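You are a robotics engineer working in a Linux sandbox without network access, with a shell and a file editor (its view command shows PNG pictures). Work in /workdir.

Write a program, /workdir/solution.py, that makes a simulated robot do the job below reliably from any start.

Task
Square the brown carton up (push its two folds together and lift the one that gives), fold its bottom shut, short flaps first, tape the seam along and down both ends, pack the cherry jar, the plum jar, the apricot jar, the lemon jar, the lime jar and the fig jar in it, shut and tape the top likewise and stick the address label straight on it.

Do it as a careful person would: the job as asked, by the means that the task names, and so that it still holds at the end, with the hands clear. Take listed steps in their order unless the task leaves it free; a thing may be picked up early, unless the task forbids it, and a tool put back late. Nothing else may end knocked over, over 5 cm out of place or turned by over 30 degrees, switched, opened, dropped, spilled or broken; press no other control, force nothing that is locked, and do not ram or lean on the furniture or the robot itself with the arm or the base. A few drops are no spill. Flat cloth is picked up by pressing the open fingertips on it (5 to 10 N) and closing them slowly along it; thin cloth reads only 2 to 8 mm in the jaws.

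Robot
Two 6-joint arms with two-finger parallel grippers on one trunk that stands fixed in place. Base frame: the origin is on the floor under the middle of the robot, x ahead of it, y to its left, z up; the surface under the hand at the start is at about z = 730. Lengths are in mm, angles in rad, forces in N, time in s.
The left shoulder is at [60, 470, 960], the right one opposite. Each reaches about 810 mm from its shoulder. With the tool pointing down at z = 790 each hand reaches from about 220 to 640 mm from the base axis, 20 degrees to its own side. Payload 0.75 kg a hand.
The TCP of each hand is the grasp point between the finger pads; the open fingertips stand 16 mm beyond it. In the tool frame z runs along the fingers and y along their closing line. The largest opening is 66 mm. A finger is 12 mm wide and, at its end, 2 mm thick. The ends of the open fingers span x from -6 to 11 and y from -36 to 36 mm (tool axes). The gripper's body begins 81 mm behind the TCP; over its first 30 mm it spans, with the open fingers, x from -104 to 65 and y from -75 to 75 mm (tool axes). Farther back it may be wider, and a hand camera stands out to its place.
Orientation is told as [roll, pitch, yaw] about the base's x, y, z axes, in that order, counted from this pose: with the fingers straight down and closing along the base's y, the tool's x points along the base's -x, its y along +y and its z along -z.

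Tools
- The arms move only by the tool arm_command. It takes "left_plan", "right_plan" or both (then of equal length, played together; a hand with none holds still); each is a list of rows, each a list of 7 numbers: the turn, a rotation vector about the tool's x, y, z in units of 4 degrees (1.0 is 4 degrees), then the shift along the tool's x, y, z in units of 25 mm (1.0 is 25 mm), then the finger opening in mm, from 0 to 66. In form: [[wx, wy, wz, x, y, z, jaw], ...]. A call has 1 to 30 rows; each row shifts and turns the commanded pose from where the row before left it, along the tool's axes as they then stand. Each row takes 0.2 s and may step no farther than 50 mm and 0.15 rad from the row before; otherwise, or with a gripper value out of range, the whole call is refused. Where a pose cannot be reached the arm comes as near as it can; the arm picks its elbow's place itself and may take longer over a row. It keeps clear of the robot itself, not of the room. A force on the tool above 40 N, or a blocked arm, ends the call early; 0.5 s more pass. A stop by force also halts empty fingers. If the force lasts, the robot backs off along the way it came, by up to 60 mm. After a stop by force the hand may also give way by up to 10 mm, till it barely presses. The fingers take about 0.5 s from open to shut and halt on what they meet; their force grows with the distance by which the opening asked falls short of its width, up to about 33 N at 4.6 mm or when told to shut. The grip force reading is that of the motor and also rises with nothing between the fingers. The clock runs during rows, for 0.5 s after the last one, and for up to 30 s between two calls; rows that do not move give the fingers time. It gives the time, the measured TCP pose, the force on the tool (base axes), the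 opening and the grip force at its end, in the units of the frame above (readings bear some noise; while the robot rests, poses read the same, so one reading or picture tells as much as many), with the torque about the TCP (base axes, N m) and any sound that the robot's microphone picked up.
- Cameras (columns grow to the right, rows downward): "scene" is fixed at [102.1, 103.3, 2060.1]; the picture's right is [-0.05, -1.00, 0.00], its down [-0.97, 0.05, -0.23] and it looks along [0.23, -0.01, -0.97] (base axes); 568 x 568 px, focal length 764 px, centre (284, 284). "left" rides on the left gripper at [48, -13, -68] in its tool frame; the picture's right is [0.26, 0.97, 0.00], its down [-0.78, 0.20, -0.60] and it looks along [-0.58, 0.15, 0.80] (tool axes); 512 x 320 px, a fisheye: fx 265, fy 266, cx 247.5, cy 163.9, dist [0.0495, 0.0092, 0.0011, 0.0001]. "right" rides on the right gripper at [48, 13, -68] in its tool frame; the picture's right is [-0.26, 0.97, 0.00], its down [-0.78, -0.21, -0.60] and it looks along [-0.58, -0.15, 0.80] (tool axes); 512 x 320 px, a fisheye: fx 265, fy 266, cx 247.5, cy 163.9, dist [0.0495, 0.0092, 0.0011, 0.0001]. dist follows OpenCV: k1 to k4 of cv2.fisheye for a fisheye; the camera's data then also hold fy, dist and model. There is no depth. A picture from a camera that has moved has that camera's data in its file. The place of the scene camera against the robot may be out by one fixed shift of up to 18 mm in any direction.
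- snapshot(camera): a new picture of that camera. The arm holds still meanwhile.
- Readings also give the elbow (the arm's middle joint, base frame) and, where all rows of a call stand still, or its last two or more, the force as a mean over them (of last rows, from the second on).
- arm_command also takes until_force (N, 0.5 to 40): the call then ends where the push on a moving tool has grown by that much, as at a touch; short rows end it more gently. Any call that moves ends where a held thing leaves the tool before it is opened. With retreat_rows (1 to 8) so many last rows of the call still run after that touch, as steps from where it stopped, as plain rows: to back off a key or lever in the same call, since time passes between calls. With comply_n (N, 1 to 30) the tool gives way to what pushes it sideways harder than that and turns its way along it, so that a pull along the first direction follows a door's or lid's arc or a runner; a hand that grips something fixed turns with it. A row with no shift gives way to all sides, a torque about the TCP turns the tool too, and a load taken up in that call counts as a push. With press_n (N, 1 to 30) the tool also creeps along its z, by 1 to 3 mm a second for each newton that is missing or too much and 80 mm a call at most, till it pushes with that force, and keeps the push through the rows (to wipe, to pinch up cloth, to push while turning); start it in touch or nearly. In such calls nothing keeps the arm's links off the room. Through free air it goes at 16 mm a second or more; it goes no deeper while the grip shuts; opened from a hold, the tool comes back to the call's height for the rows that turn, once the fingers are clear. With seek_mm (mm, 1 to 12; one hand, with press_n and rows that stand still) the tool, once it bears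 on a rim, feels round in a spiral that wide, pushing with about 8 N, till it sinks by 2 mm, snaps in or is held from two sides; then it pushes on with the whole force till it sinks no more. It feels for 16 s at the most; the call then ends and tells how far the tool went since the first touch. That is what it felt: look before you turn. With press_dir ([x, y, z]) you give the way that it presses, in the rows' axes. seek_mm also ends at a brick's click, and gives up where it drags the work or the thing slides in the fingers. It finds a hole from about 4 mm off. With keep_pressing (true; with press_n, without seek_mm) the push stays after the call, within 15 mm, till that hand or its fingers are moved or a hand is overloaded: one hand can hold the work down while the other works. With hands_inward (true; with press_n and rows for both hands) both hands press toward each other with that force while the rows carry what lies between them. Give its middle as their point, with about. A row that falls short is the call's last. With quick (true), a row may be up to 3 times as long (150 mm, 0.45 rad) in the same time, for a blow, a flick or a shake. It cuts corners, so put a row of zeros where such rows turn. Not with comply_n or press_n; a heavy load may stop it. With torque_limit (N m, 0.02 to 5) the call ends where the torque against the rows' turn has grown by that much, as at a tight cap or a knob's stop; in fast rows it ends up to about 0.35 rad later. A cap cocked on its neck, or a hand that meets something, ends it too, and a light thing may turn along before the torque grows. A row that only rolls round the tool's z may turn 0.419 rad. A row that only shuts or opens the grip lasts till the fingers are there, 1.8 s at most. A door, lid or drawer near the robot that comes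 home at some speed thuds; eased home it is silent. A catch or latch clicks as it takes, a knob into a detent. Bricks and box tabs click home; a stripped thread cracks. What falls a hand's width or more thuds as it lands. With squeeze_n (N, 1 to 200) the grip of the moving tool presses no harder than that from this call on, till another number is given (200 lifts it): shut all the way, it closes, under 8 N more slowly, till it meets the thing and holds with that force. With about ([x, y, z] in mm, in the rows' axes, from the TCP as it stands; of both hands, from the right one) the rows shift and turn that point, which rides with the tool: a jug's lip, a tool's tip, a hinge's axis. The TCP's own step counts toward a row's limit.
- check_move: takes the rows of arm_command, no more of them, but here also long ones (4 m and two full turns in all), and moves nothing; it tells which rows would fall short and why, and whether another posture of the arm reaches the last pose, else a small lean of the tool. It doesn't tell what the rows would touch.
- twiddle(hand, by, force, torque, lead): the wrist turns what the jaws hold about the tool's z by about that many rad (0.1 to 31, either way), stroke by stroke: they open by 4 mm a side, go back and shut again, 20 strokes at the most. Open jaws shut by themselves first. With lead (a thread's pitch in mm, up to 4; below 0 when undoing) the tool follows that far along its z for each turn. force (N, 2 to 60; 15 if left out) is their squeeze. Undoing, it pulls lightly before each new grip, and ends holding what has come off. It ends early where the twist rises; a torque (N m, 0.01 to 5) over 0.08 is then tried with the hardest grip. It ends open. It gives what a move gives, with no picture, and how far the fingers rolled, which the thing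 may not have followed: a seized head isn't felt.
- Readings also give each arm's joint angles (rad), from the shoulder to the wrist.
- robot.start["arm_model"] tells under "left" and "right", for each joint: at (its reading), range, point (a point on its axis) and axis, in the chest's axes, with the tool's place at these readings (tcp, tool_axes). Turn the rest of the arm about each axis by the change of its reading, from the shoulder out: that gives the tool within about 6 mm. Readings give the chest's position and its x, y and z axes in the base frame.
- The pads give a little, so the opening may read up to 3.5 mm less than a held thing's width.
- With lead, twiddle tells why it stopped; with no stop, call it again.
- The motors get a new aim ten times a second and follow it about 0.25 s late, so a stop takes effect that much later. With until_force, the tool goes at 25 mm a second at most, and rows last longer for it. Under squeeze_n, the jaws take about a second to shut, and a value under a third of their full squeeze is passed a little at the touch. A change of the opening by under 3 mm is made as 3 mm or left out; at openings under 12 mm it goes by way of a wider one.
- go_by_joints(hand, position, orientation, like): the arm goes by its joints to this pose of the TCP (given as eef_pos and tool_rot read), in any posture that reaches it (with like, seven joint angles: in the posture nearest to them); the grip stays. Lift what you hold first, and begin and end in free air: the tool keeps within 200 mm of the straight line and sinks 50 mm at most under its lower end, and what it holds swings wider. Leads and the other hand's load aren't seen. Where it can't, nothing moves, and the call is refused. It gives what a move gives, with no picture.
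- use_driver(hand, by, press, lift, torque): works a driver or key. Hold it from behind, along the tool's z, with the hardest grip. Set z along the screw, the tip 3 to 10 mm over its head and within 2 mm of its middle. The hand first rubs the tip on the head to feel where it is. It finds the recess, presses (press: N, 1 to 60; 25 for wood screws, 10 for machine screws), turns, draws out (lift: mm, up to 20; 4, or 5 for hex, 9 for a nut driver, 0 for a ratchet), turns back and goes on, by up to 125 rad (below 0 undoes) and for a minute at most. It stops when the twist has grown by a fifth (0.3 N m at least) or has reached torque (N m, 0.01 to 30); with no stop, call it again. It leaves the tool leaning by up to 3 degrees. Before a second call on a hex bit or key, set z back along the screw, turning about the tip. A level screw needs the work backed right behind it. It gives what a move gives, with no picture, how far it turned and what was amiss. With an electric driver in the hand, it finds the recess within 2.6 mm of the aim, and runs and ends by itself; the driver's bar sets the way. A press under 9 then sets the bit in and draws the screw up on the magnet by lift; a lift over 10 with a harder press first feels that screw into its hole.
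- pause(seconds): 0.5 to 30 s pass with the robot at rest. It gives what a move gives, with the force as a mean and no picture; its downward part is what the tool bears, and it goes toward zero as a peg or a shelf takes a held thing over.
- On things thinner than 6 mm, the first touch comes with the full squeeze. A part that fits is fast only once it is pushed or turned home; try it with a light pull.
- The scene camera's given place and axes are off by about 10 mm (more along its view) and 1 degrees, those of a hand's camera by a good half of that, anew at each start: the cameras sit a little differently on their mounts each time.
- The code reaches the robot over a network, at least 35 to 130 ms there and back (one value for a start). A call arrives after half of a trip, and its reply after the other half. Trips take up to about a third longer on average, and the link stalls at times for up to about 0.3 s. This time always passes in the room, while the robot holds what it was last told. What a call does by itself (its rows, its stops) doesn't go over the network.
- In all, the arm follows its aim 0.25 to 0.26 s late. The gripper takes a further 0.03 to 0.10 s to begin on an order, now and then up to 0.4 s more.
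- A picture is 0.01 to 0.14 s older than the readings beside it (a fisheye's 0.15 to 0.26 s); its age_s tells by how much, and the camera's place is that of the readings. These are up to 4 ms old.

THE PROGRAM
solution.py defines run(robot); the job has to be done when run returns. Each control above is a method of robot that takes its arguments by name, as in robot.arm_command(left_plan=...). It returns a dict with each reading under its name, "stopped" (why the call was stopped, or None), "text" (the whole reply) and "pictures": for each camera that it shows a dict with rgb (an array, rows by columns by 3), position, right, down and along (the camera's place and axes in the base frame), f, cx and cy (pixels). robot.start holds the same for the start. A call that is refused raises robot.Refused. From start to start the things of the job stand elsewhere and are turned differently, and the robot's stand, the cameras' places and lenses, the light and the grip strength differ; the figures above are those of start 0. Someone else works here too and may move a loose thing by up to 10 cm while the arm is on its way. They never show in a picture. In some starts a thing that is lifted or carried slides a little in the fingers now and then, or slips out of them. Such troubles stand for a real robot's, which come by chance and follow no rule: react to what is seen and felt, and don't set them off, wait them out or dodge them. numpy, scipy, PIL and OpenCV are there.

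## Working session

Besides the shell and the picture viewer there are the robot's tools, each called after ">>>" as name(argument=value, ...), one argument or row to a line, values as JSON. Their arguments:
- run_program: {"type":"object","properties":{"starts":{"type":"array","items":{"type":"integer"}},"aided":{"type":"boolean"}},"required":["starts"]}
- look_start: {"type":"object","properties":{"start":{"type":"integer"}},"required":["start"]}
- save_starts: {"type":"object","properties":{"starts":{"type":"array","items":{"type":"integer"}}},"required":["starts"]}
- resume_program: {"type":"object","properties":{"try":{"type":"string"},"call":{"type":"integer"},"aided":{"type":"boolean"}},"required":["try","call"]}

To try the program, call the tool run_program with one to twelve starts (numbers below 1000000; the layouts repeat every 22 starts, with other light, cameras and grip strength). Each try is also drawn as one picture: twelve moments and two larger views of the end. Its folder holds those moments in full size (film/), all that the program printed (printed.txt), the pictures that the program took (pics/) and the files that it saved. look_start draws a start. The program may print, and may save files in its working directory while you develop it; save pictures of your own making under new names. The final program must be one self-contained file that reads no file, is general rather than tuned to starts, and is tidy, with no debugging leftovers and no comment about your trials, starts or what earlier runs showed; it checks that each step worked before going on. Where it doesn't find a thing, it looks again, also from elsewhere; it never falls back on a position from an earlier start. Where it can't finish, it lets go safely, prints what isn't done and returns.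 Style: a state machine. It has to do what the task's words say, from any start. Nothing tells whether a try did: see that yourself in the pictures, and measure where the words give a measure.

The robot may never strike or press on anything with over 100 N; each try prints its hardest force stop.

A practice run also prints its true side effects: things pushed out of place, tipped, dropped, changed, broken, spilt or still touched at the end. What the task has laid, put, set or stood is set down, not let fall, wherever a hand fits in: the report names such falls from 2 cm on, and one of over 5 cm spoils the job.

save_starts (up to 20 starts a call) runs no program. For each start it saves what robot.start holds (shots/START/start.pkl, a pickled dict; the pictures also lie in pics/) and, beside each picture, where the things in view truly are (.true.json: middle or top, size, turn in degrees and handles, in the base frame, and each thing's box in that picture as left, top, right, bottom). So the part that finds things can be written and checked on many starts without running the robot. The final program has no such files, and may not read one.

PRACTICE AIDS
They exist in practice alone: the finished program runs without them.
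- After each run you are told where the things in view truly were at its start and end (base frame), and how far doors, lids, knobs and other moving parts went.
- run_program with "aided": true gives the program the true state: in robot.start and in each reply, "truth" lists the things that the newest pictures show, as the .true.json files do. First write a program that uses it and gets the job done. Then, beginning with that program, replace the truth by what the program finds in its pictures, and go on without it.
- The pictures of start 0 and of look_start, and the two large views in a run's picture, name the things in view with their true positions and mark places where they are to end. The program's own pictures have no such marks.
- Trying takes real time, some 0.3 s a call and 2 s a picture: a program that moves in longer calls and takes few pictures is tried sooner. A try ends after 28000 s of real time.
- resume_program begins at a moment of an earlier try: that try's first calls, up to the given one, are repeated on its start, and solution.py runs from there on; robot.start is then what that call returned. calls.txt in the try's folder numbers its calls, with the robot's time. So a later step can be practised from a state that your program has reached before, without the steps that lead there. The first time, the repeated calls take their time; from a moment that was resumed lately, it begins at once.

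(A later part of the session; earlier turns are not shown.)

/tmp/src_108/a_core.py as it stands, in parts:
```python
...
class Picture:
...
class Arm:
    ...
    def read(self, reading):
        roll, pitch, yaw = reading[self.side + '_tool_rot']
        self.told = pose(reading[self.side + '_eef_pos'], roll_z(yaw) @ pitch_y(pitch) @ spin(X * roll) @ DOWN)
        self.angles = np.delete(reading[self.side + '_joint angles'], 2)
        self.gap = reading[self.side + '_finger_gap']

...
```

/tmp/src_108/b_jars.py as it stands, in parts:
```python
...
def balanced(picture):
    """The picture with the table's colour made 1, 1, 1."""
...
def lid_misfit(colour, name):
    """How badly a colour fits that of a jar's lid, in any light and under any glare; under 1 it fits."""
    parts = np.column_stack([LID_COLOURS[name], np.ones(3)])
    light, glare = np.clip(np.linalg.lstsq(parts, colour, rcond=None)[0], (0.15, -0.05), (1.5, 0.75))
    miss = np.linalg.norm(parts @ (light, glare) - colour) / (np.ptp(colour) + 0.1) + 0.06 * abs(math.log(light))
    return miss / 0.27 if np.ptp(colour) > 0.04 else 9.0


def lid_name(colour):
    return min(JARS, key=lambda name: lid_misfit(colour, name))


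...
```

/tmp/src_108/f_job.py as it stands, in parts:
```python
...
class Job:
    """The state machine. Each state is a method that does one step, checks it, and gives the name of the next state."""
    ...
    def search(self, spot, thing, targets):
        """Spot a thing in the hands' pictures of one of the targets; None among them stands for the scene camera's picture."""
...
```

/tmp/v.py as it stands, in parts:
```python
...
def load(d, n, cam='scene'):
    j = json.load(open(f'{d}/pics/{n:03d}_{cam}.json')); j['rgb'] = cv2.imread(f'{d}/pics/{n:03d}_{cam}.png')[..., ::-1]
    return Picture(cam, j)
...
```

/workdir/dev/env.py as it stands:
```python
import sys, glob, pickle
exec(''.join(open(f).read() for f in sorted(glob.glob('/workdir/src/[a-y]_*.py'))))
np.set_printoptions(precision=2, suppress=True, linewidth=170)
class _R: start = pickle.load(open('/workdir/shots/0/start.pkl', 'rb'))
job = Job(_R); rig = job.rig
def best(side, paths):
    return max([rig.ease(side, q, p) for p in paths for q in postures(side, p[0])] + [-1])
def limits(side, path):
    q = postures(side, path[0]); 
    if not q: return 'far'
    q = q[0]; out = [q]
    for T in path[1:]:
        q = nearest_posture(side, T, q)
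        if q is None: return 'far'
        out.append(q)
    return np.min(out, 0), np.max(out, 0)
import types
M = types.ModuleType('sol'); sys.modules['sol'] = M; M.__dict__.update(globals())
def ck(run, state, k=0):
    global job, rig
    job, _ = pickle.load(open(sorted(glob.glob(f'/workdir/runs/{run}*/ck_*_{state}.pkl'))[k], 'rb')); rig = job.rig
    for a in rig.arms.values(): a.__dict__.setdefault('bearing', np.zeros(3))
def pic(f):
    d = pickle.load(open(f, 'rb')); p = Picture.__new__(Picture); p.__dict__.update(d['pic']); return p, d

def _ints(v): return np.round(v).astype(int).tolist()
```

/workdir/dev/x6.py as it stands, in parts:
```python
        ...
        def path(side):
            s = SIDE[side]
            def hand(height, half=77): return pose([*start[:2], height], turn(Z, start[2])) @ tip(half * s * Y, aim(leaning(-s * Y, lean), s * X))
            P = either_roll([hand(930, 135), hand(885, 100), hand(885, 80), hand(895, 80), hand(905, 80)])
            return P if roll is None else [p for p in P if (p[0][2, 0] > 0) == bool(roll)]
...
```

View /tmp/m1.png

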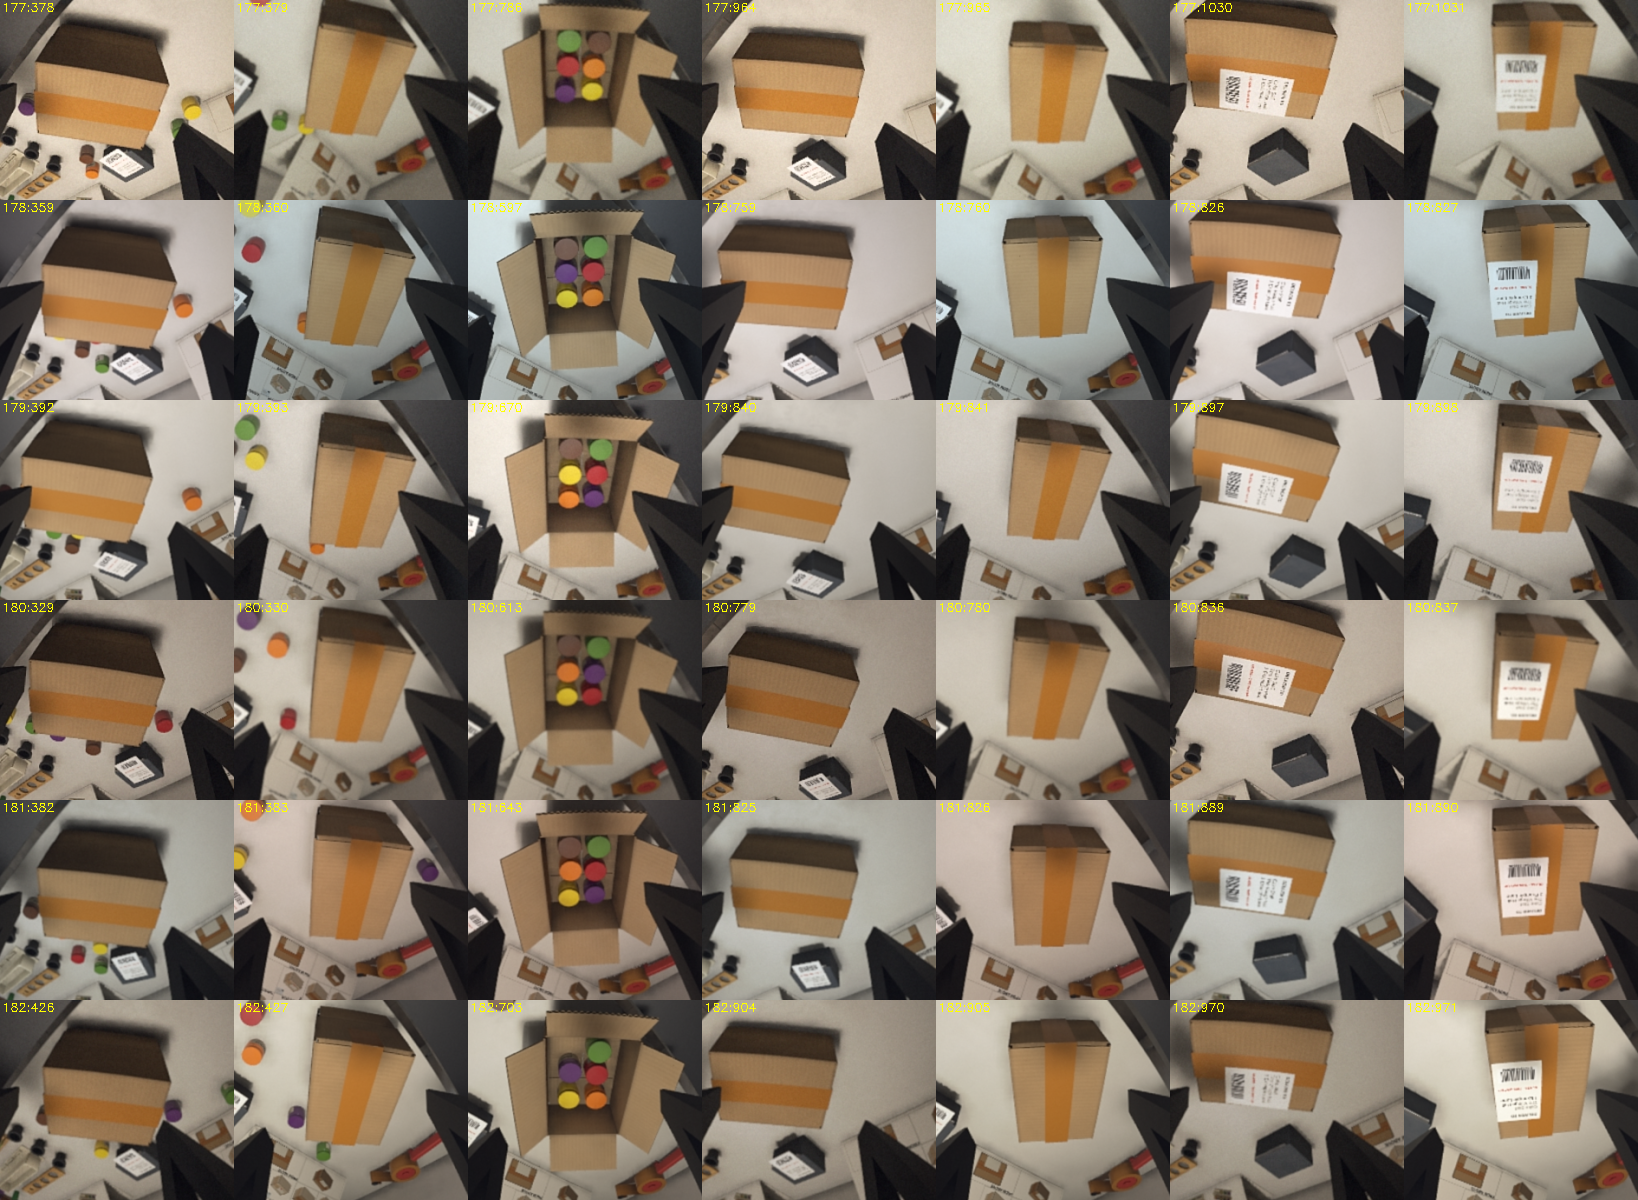

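View /tmp/m.png

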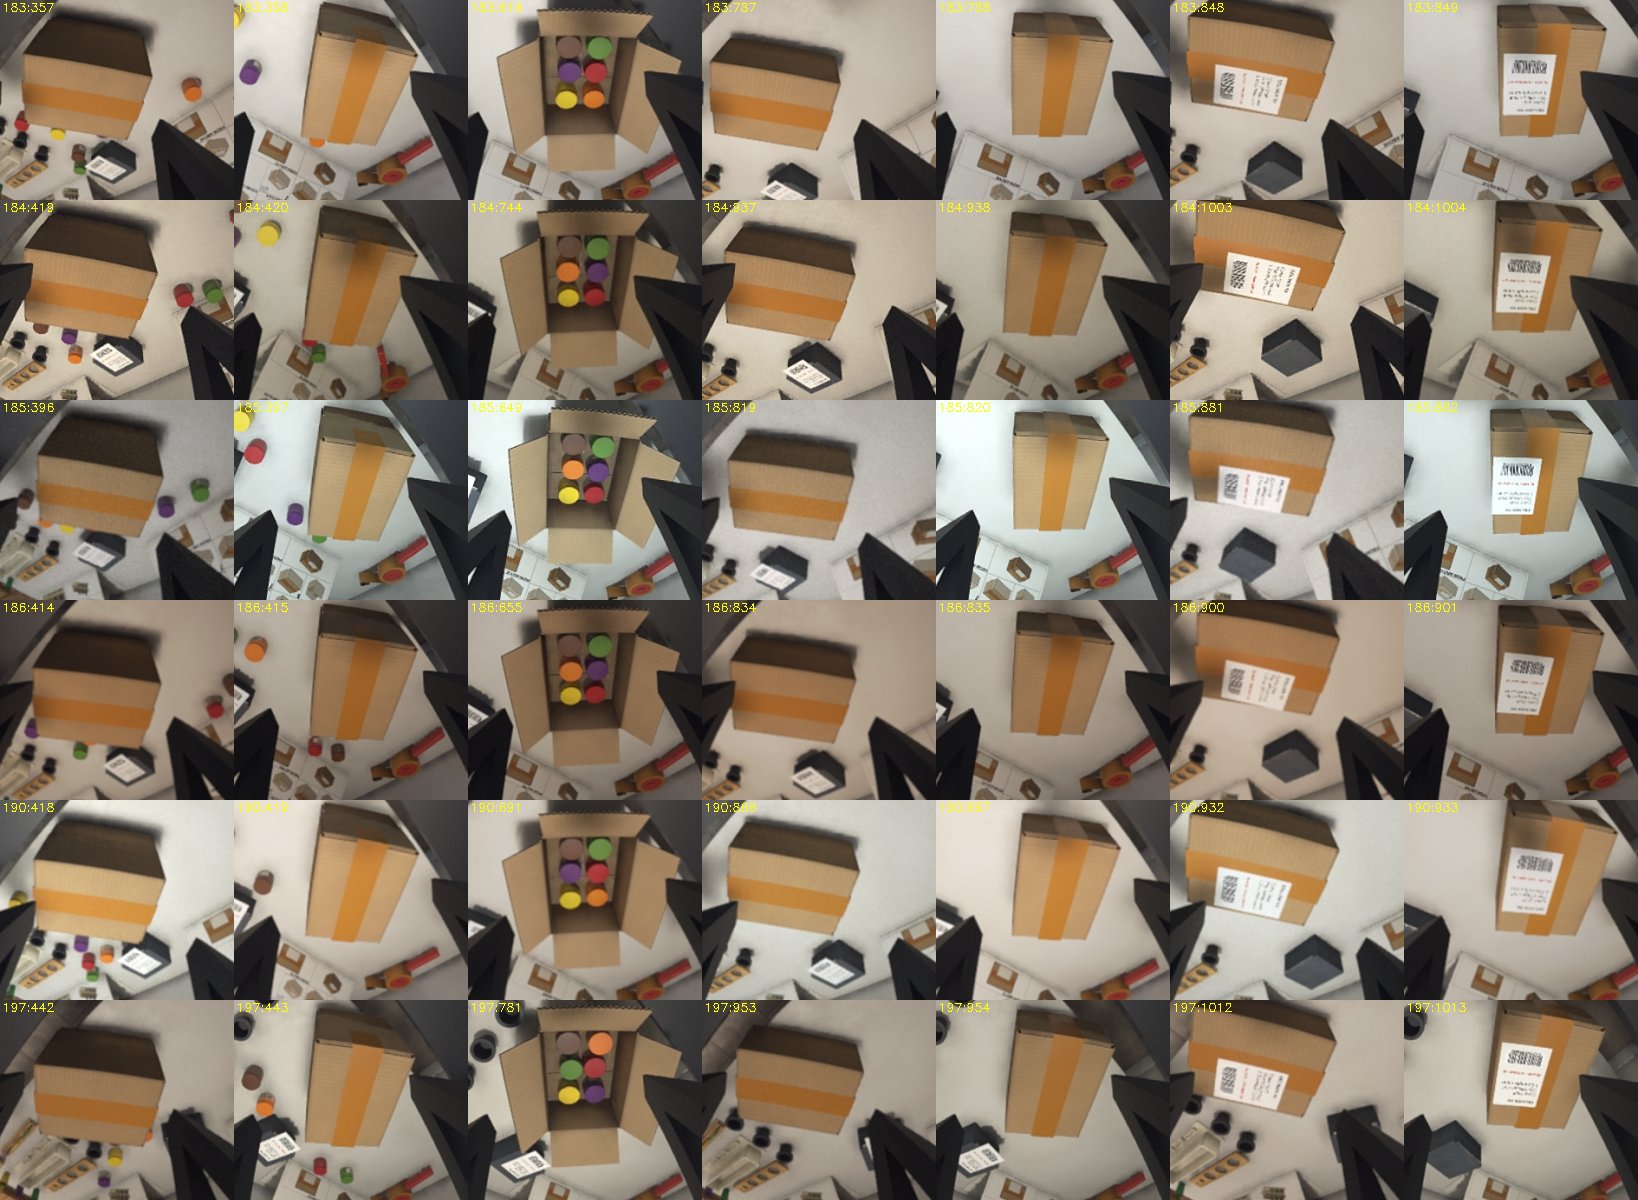

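```bash
cd /workdir; ls runs/108_start182/pics | grep "^7[0-9][0-9]_.*png" | tr '\n' ' '; python3 - <<'EOF'
import cv2,glob,numpy as np
F=sorted(glob.glob('runs/108_start182/pics/7[0-9][0-9]_right.png'))
L=[(182,f.split('/')[-1][:-4]) for f in F[1:5]]+[(177,n) for n in '462_right 475_scene 486_right 488_scene 603_right 627_right 629_scene 640_scene 666_right 668_scene 679_scene 695_right'.split()]+[(190,n) for n in '584_left 585_right 597_scene 611_left 612_right 614_scene 587_scene 639_right'.split()]
ims=[]
for s,n in L:
    im=cv2.imread(f'runs/108_start{s}/pics/{n}.png')
    if 'scene' in n: im=cv2.resize(im[170:420,90:490],(512,320))
    im=cv2.resize(im,None,fx=.75,fy=.75,interpolation=cv2.INTER_AREA); cv2.putText(im,f'{s}:'+n,(2,11),0,0.4,(0,255,255),1); ims.append(im)
while len(ims)%4: ims.append(ims[0]*0)
cv2.imwrite('/tmp/m.png',np.vstack([np.hstack(ims[i:i+4]) for i in range(0,len(ims),4)]))
EOF
```

```text
702_left.png 703_right.png 705_scene.png 711_right.png 714_left.png 715_right.png 725_scene.png 737_left.png 738_right.png 740_scene.png 752_left.png 753_right.png 755_scene.png 767_left.png 768_right.png 770_scene.png 798_left.png 799_right.png 
```

View /tmp/m.png

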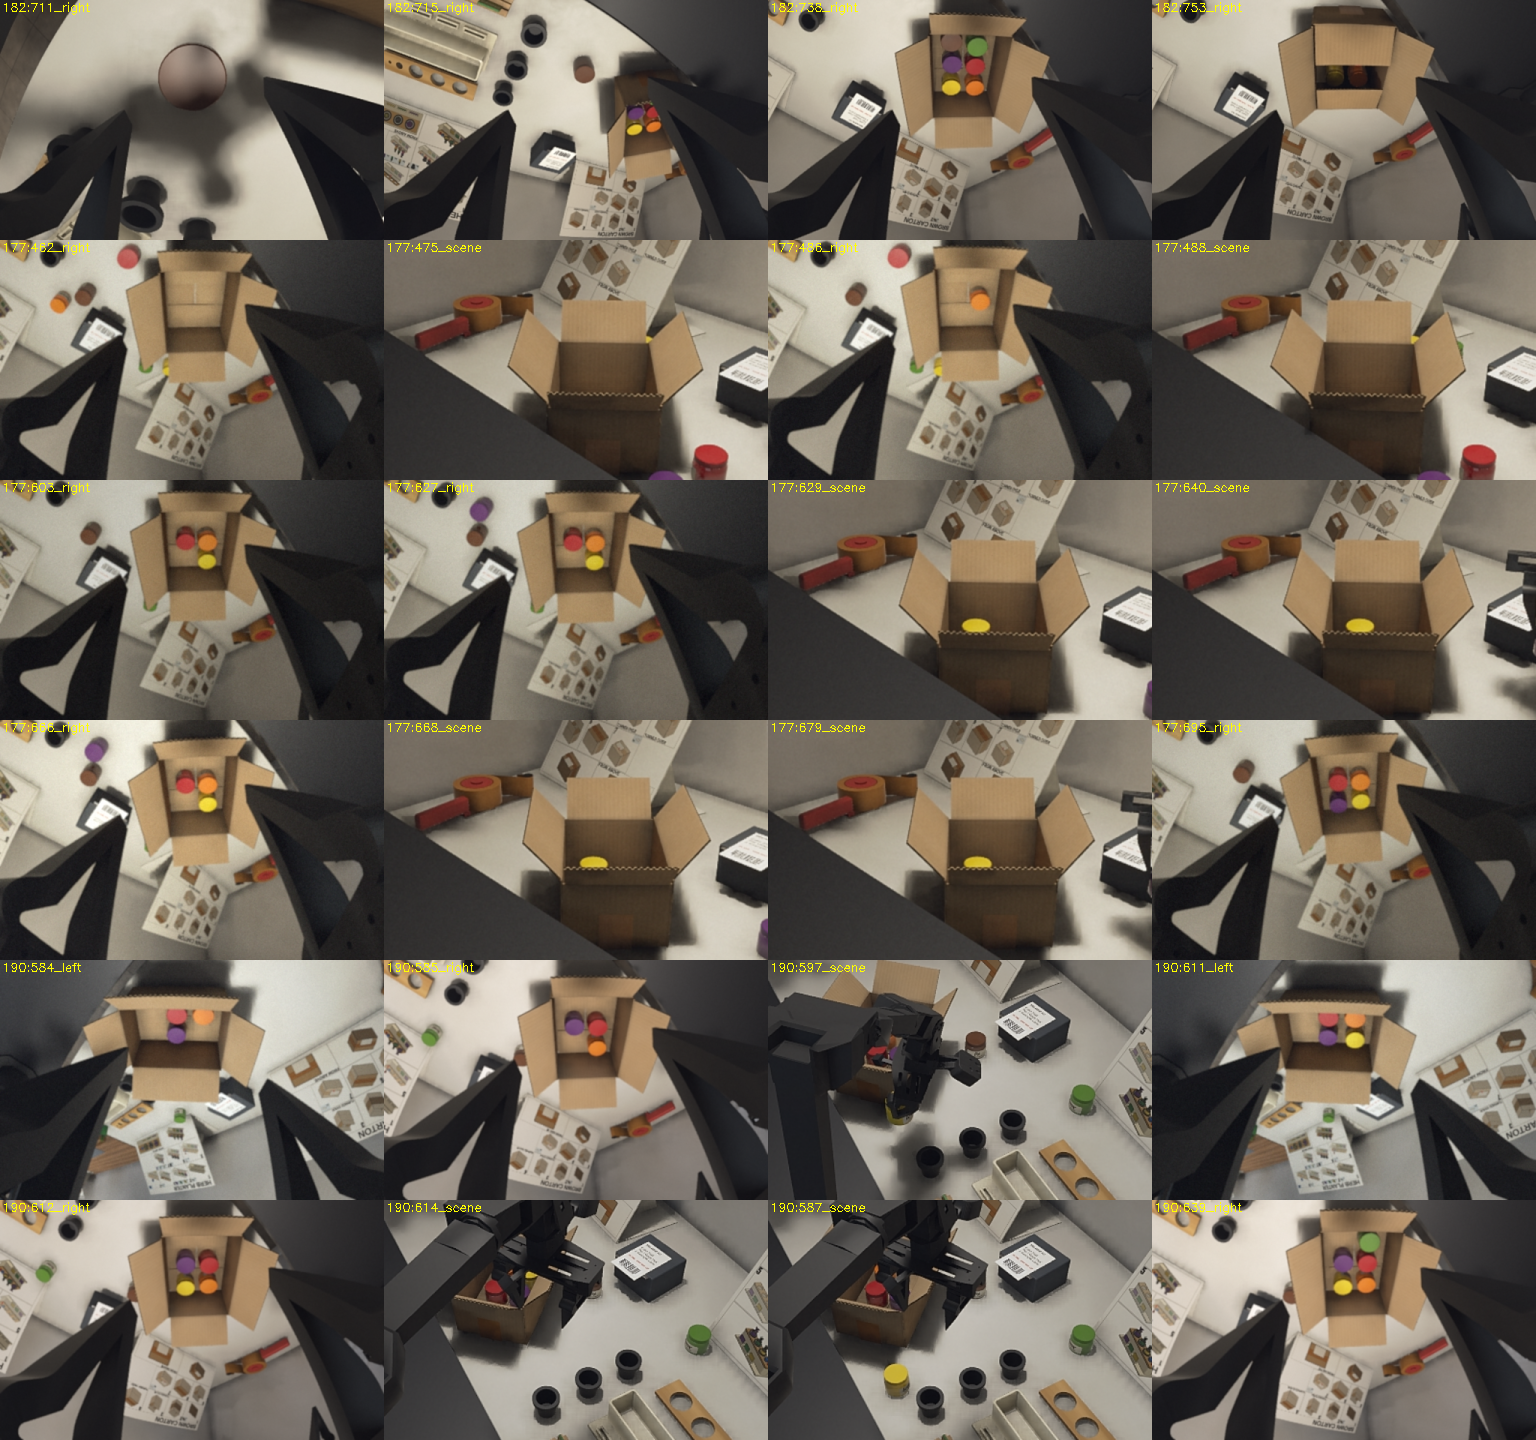

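```bash
cd /workdir; grep -n "def _note" -A16 dev/harness.py; grep -h "jar down" runs/106_start153/log.txt | head -14; python3 - <<'EOF'
import glob,os,cv2,numpy as np
exec(open('/workdir/dev/env.py').read())
import json
for d in sorted(glob.glob('runs/10[678]_*')):
    P=sorted((int(os.path.basename(f).split('_')[0]),os.path.basename(f).split('_')[1][:-4]) for f in glob.glob(d+'/pics/*.png'))
    seq=[]
    for i in range(3,len(P)-1):
        if P[i][1]=='scene' and P[i][0]>420 and P[i+1][0]-P[i][0]>8:
            j=i-1
            if P[j][1]=='scene': continue
            if P[j-1][1]=='left' and P[j-1][0]==P[j][0]-1:
                if P[i][0]-P[j][0]<5: continue
                j-=2
            if P[j][1]=='scene' or P[i][0]-P[j][0]>18: continue
            J=json.load(open(f'{d}/pics/{P[j][0]:03d}_{P[j][1]}.json')); J['rgb']=cv2.imread(f'{d}/pics/{P[j][0]:03d}_{P[j][1]}.png')[...,::-1]
            if J['position'][2]>960: continue
            p=Picture(P[j][1],J); c=np.median(balanced(p)[90:115,240:265].reshape(-1,3),0)
            if lid_misfit(c,lid_name(c))<1.5: seq.append(lid_name(c))
    print(d[5:],seq)
EOF
```

```text
80:def _note(self, tag, T=None):
81-    if DRY: return
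82-    g = self.rig; t = f"  [{getattr(g, 'time', 0):.0f}] {tag}"; aided = hasattr(g, 'fix')
83-    if tag == 'seen': return
84-    if tag.startswith('agreement'): self.said = tag[10:]; return
85-    if tag == 'gun': return _log((t + (f" {_ints(T[:3, 3])} {heading(T[:3, 0]):.0f}" if T is not None else ' none') + (_err(true_gun(g, np.eye(3)), T) if aided else '')).replace(', ', ','))
86-    if tag == 'grip':
87-        A = forward('left', g['left'].q)
88-        if T is not None: t += f" {_ints(T[:3, 3])} droop {-math.degrees(rotvec(T[:3, :3] @ turn(X, 180))[1]):.0f}" + (_err(true_gun(g, (A @ T)[:3, :3]), A @ T) if aided else '')
89-        return _log(t.replace(', ', ','))
90-    if tag.startswith('label'):
91-        if aided and T is None and true_label(g) is not None: L = inv(true_carton(g, self.carton).T) @ true_label(g); t += f" true {_ints(L[:3, 3])} {heading(L[:3, 0]):.0f} {g.truth['address label']}"
92-        return _log((t + (_err(true_label(g), T) if aided and T is not None else '')).replace(', ', ','))
93-    for s in SIDE:
94-        m = g[s]; A = m.at
95-        if np.abs(m.goal - PARK).max() > 0.06: t += f" {s[0].upper()} e{_ints(A[:3,3]-m.aimed[:3,3])} {apart(A,m.aimed)[1]:.0f}d F{_ints(g.F[s])} g{m.gap:.0f}"
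96-    if aided and self.carton is not None: t += ' ' + _show(true_carton(g, self.carton))
  [63] jar down R e[0,4,1] 0d F[-8,-5,3] g47 L[444,413,16,2]
  [89] jar down R e[2,-2,3] 0d F[-10,-4,4] g47 L[444,413,16,2]
  [127] jar down L e[2,0,4] 1d F[-10,2,1] g46 L[448,411,16,2] t[-0.0,1.0,-0.0]
  [154] jar down R e[4,0,9] 1d F[-9,-8,6] g46 L[448,411,15,2] t[0.01,1.0,0.0]
  [224] jar down R e[1,-1,0] 0d F[-3,-5,1] g46 L[399,253,2,2] t[0.01,1.0,0.02]
  [807] jar down L e[1,2,0] 0d F[-7,3,2] g46 S[345,4,43,0,-41,-43,-45,-40] t[-0.0,-0.0,843.28]
  [894] jar down L e[2,-1,11] 1d F[-2,2,15] g43 S[345,4,43,0,-41,-41,-45,-40] t[0.0,0.0,843.59]
  [935] jar down R e[2,1,5] 1d F[-1,1,7] g46 S[349,9,43,0,-41,-43,-45,-41] t[0.0,-0.01,843.81]
  [978] jar down R e[3,1,6] 0d F[-8,-3,3] g46 S[355,7,44,0,-43,-42,-45,-41]
  [1016] jar down R e[2,0,1] 1d F[2,2,2] g46 S[353,8,43,0,-43,-41,-45,-41] t[-0.0,0.0,843.62]
  [1054] jar down R e[-1,1,5] 0d F[0,3,9] g46 S[344,2,42,0,-43,-42,-44,-41] t[-0.01,-0.0,843.99]
  [1088] jar down L e[0,0,3] 0d F[1,-2,9] g46 S[343,-4,44,0,-43,-41,-44,-41] t[-0.0,-0.01,843.68]
  [1136] jar down R e[1,2,9] 1d F[-2,0,12] g45 S[339,-1,44,0,-43,-41,-44,-41] t[-0.0,-0.01,843.68]
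106_start153 ['cherry', 'plum', 'apricot', 'lemon', 'lime', 'fig']
106_start154 ['cherry', 'plum', 'lemon', 'lime', 'fig', 'apricot', 'apricot']
106_start155 ['cherry', 'plum', 'apricot', 'lemon', 'lime', 'fig']
106_start156 ['cherry', 'plum', 'apricot', 'lemon', 'lime', 'fig']
106_start157 ['cherry', 'plum', 'apricot', 'lemon', 'lime', 'fig']
106_start158 ['cherry', 'plum', 'apricot', 'lemon', 'lime', 'fig']
106_start159 ['cherry', 'plum', 'apricot', 'lemon', 'lime', 'fig']
106_start160 ['cherry', 'plum', 'apricot', 'lemon', 'lime', 'fig']
106_start161 ['cherry', 'plum', 'apricot', 'lemon', 'fig']
106_start162 ['cherry', 'plum', 'apricot', 'lemon', 'lime', 'fig']
106_start163 ['cherry', 'plum', 'apricot', 'lemon', 'lime', 'fig']
106_start164 ['cherry', 'plum', 'apricot', 'lemon', 'lime', 'fig']
107_start165 ['cherry', 'plum', 'apricot', 'lemon', 'lime', 'fig']
107_start166 ['cherry', 'plum', 'apricot', 'lemon', 'lime', 'fig']
107_start167 ['cherry', 'plum', 'apricot', 'lemon', 'lime', 'fig']
107_start168 ['cherry', 'cherry', 'plum', 'apricot', 'lemon', 'lime', 'fig']
107_start169 ['cherry', 'plum', 'apricot', 'lemon', 'lime', 'fig']
107_start170 ['cherry', 'plum', 'apricot', 'lemon', 'lime', 'fig']
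107_start171 ['cherry', 'plum', 'apricot', 'lemon', 'lime', 'fig']
107_start172 ['cherry', 'plum', 'apricot', 'lemon', 'fig']
107_start173 ['cherry', 'plum', 'fig', 'lemon', 'lime', 'fig']
107_start174 ['cherry', 'plum', 'apricot', 'lemon', 'lime', 'fig']
107_start175 ['cherry', 'plum', 'apricot', 'lemon', 'lime', 'fig']
107_start176 ['cherry', 'plum', 'apricot', 'lemon', 'lime', 'fig']
108_start177 ['apricot', 'lemon', 'cherry', 'cherry', 'plum', 'plum', 'fig', 'lime']
108_start178 ['cherry', 'plum', 'apricot', 'lemon', 'lime', 'fig']
108_start179 ['cherry', 'plum', 'apricot', 'lemon', 'lime', 'fig']
108_start180 ['cherry', 'plum', 'apricot', 'lemon', 'lime', 'fig']
108_start181 ['cherry', 'plum', 'apricot', 'lemon', 'lime', 'fig']
108_start182 ['cherry', 'plum', 'apricot', 'lemon', 'lime', 'fig']
108_start183 ['cherry', 'plum', 'apricot', 'lemon', 'lime', 'fig']
108_start184 ['cherry', 'plum', 'apricot', 'lemon', 'lime', 'fig']
108_start185 ['cherry', 'plum', 'apricot', 'lemon', 'lime', 'fig']
108_start186 ['cherry', 'plum', 'apricot', 'lemon', 'lime', 'fig']
108_start190 ['cherry', 'plum', 'apricot', 'lemon', 'lime', 'fig']
108_start197 ['cherry', 'plum', 'lemon', 'apricot', 'lime', 'fig']
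```

```bash
cd /workdir; python3 - <<'EOF'
exec(open('/workdir/dev/env.py').read())
Job.lay=None
import re, collections
S=collections.defaultdict(list)
for d in sorted(glob.glob('runs/10[3-6]_*')):
    fs=sorted(glob.glob(d+'/ck_*_draw_near.pkl')+glob.glob(d+'/ck_*_fold_short.pkl'),key=lambda f:int(f.split('ck_')[1].split('_')[0]))
    try: j,_=pickle.load(open(fs[-1],'rb'))
    except Exception as e: continue
    if len(j.packed)!=6: continue
    L=[l for l in open(d+'/log.txt') if 'jar down' in l and ' S[' in l]
    rows=[]
    for l in L:
        m=re.search(r'jar down ([LR]) e\[(-?\d+),(-?\d+),(-?\d+)\] (\d+)d F\[(-?\d+),(-?\d+),(-?\d+)\] g(\d+) S\[(-?\d+),(-?\d+),(-?\d+)',l)
        if m: rows.append(m.groups())
    if len(rows)!=6: continue
    for (name,p),r in zip(j.packed.items(),rows): S[tuple(p[:2].astype(int).tolist()),r[0]].append((int(r[3]),int(r[7]),int(r[9]),int(r[10])))
for k,v in sorted(S.items()): v=np.array(v); print(k,len(v),'z',sorted(v[:,0].tolist()),'Fz',np.median(v[:,1]),v[:,1].max())
EOF
```

```text
((-64, -33), 'L') 1 z [2] Fz 3.0 3
((-64, -33), 'R') 7 z [0, 0, 1, 2, 2, 3, 4] Fz 3.0 7
((-64, 33), 'L') 4 z [-1, 1, 2, 2] Fz 4.0 8
((-64, 33), 'R') 4 z [0, 2, 2, 5] Fz 2.0 3
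((0, -29), 'L') 2 z [-1, 2] Fz 4.0 6
((0, -29), 'R') 6 z [-1, -1, 0, 2, 4, 4] Fz 8.5 13
((0, 29), 'R') 8 z [-1, -1, 0, 0, 0, 0, 1, 1] Fz 1.5 5
((64, -33), 'L') 1 z [5] Fz 9.0 9
((64, -33), 'R') 7 z [-3, -2, -2, 0, 1, 1, 3] Fz 4.0 11
((64, 33), 'L') 5 z [-1, 1, 2, 6, 9] Fz 8.0 16
((64, 33), 'R') 3 z [1, 2, 5] Fz 7.0 10
```

```bash
cd /workdir && cmp solution.py /tmp/final_108.py && echo identical && python3 -m py_compile solution.py && wc -l solution.py && grep -nE "open\(|truth|pickle|imwrite|\.save\(|np\.load|imread" solution.py | head -20; grep -niE "#.*(start [0-9]|trial|earlier run|debug|batch)" solution.py | head
```

```text
identical
2456 solution.py
```

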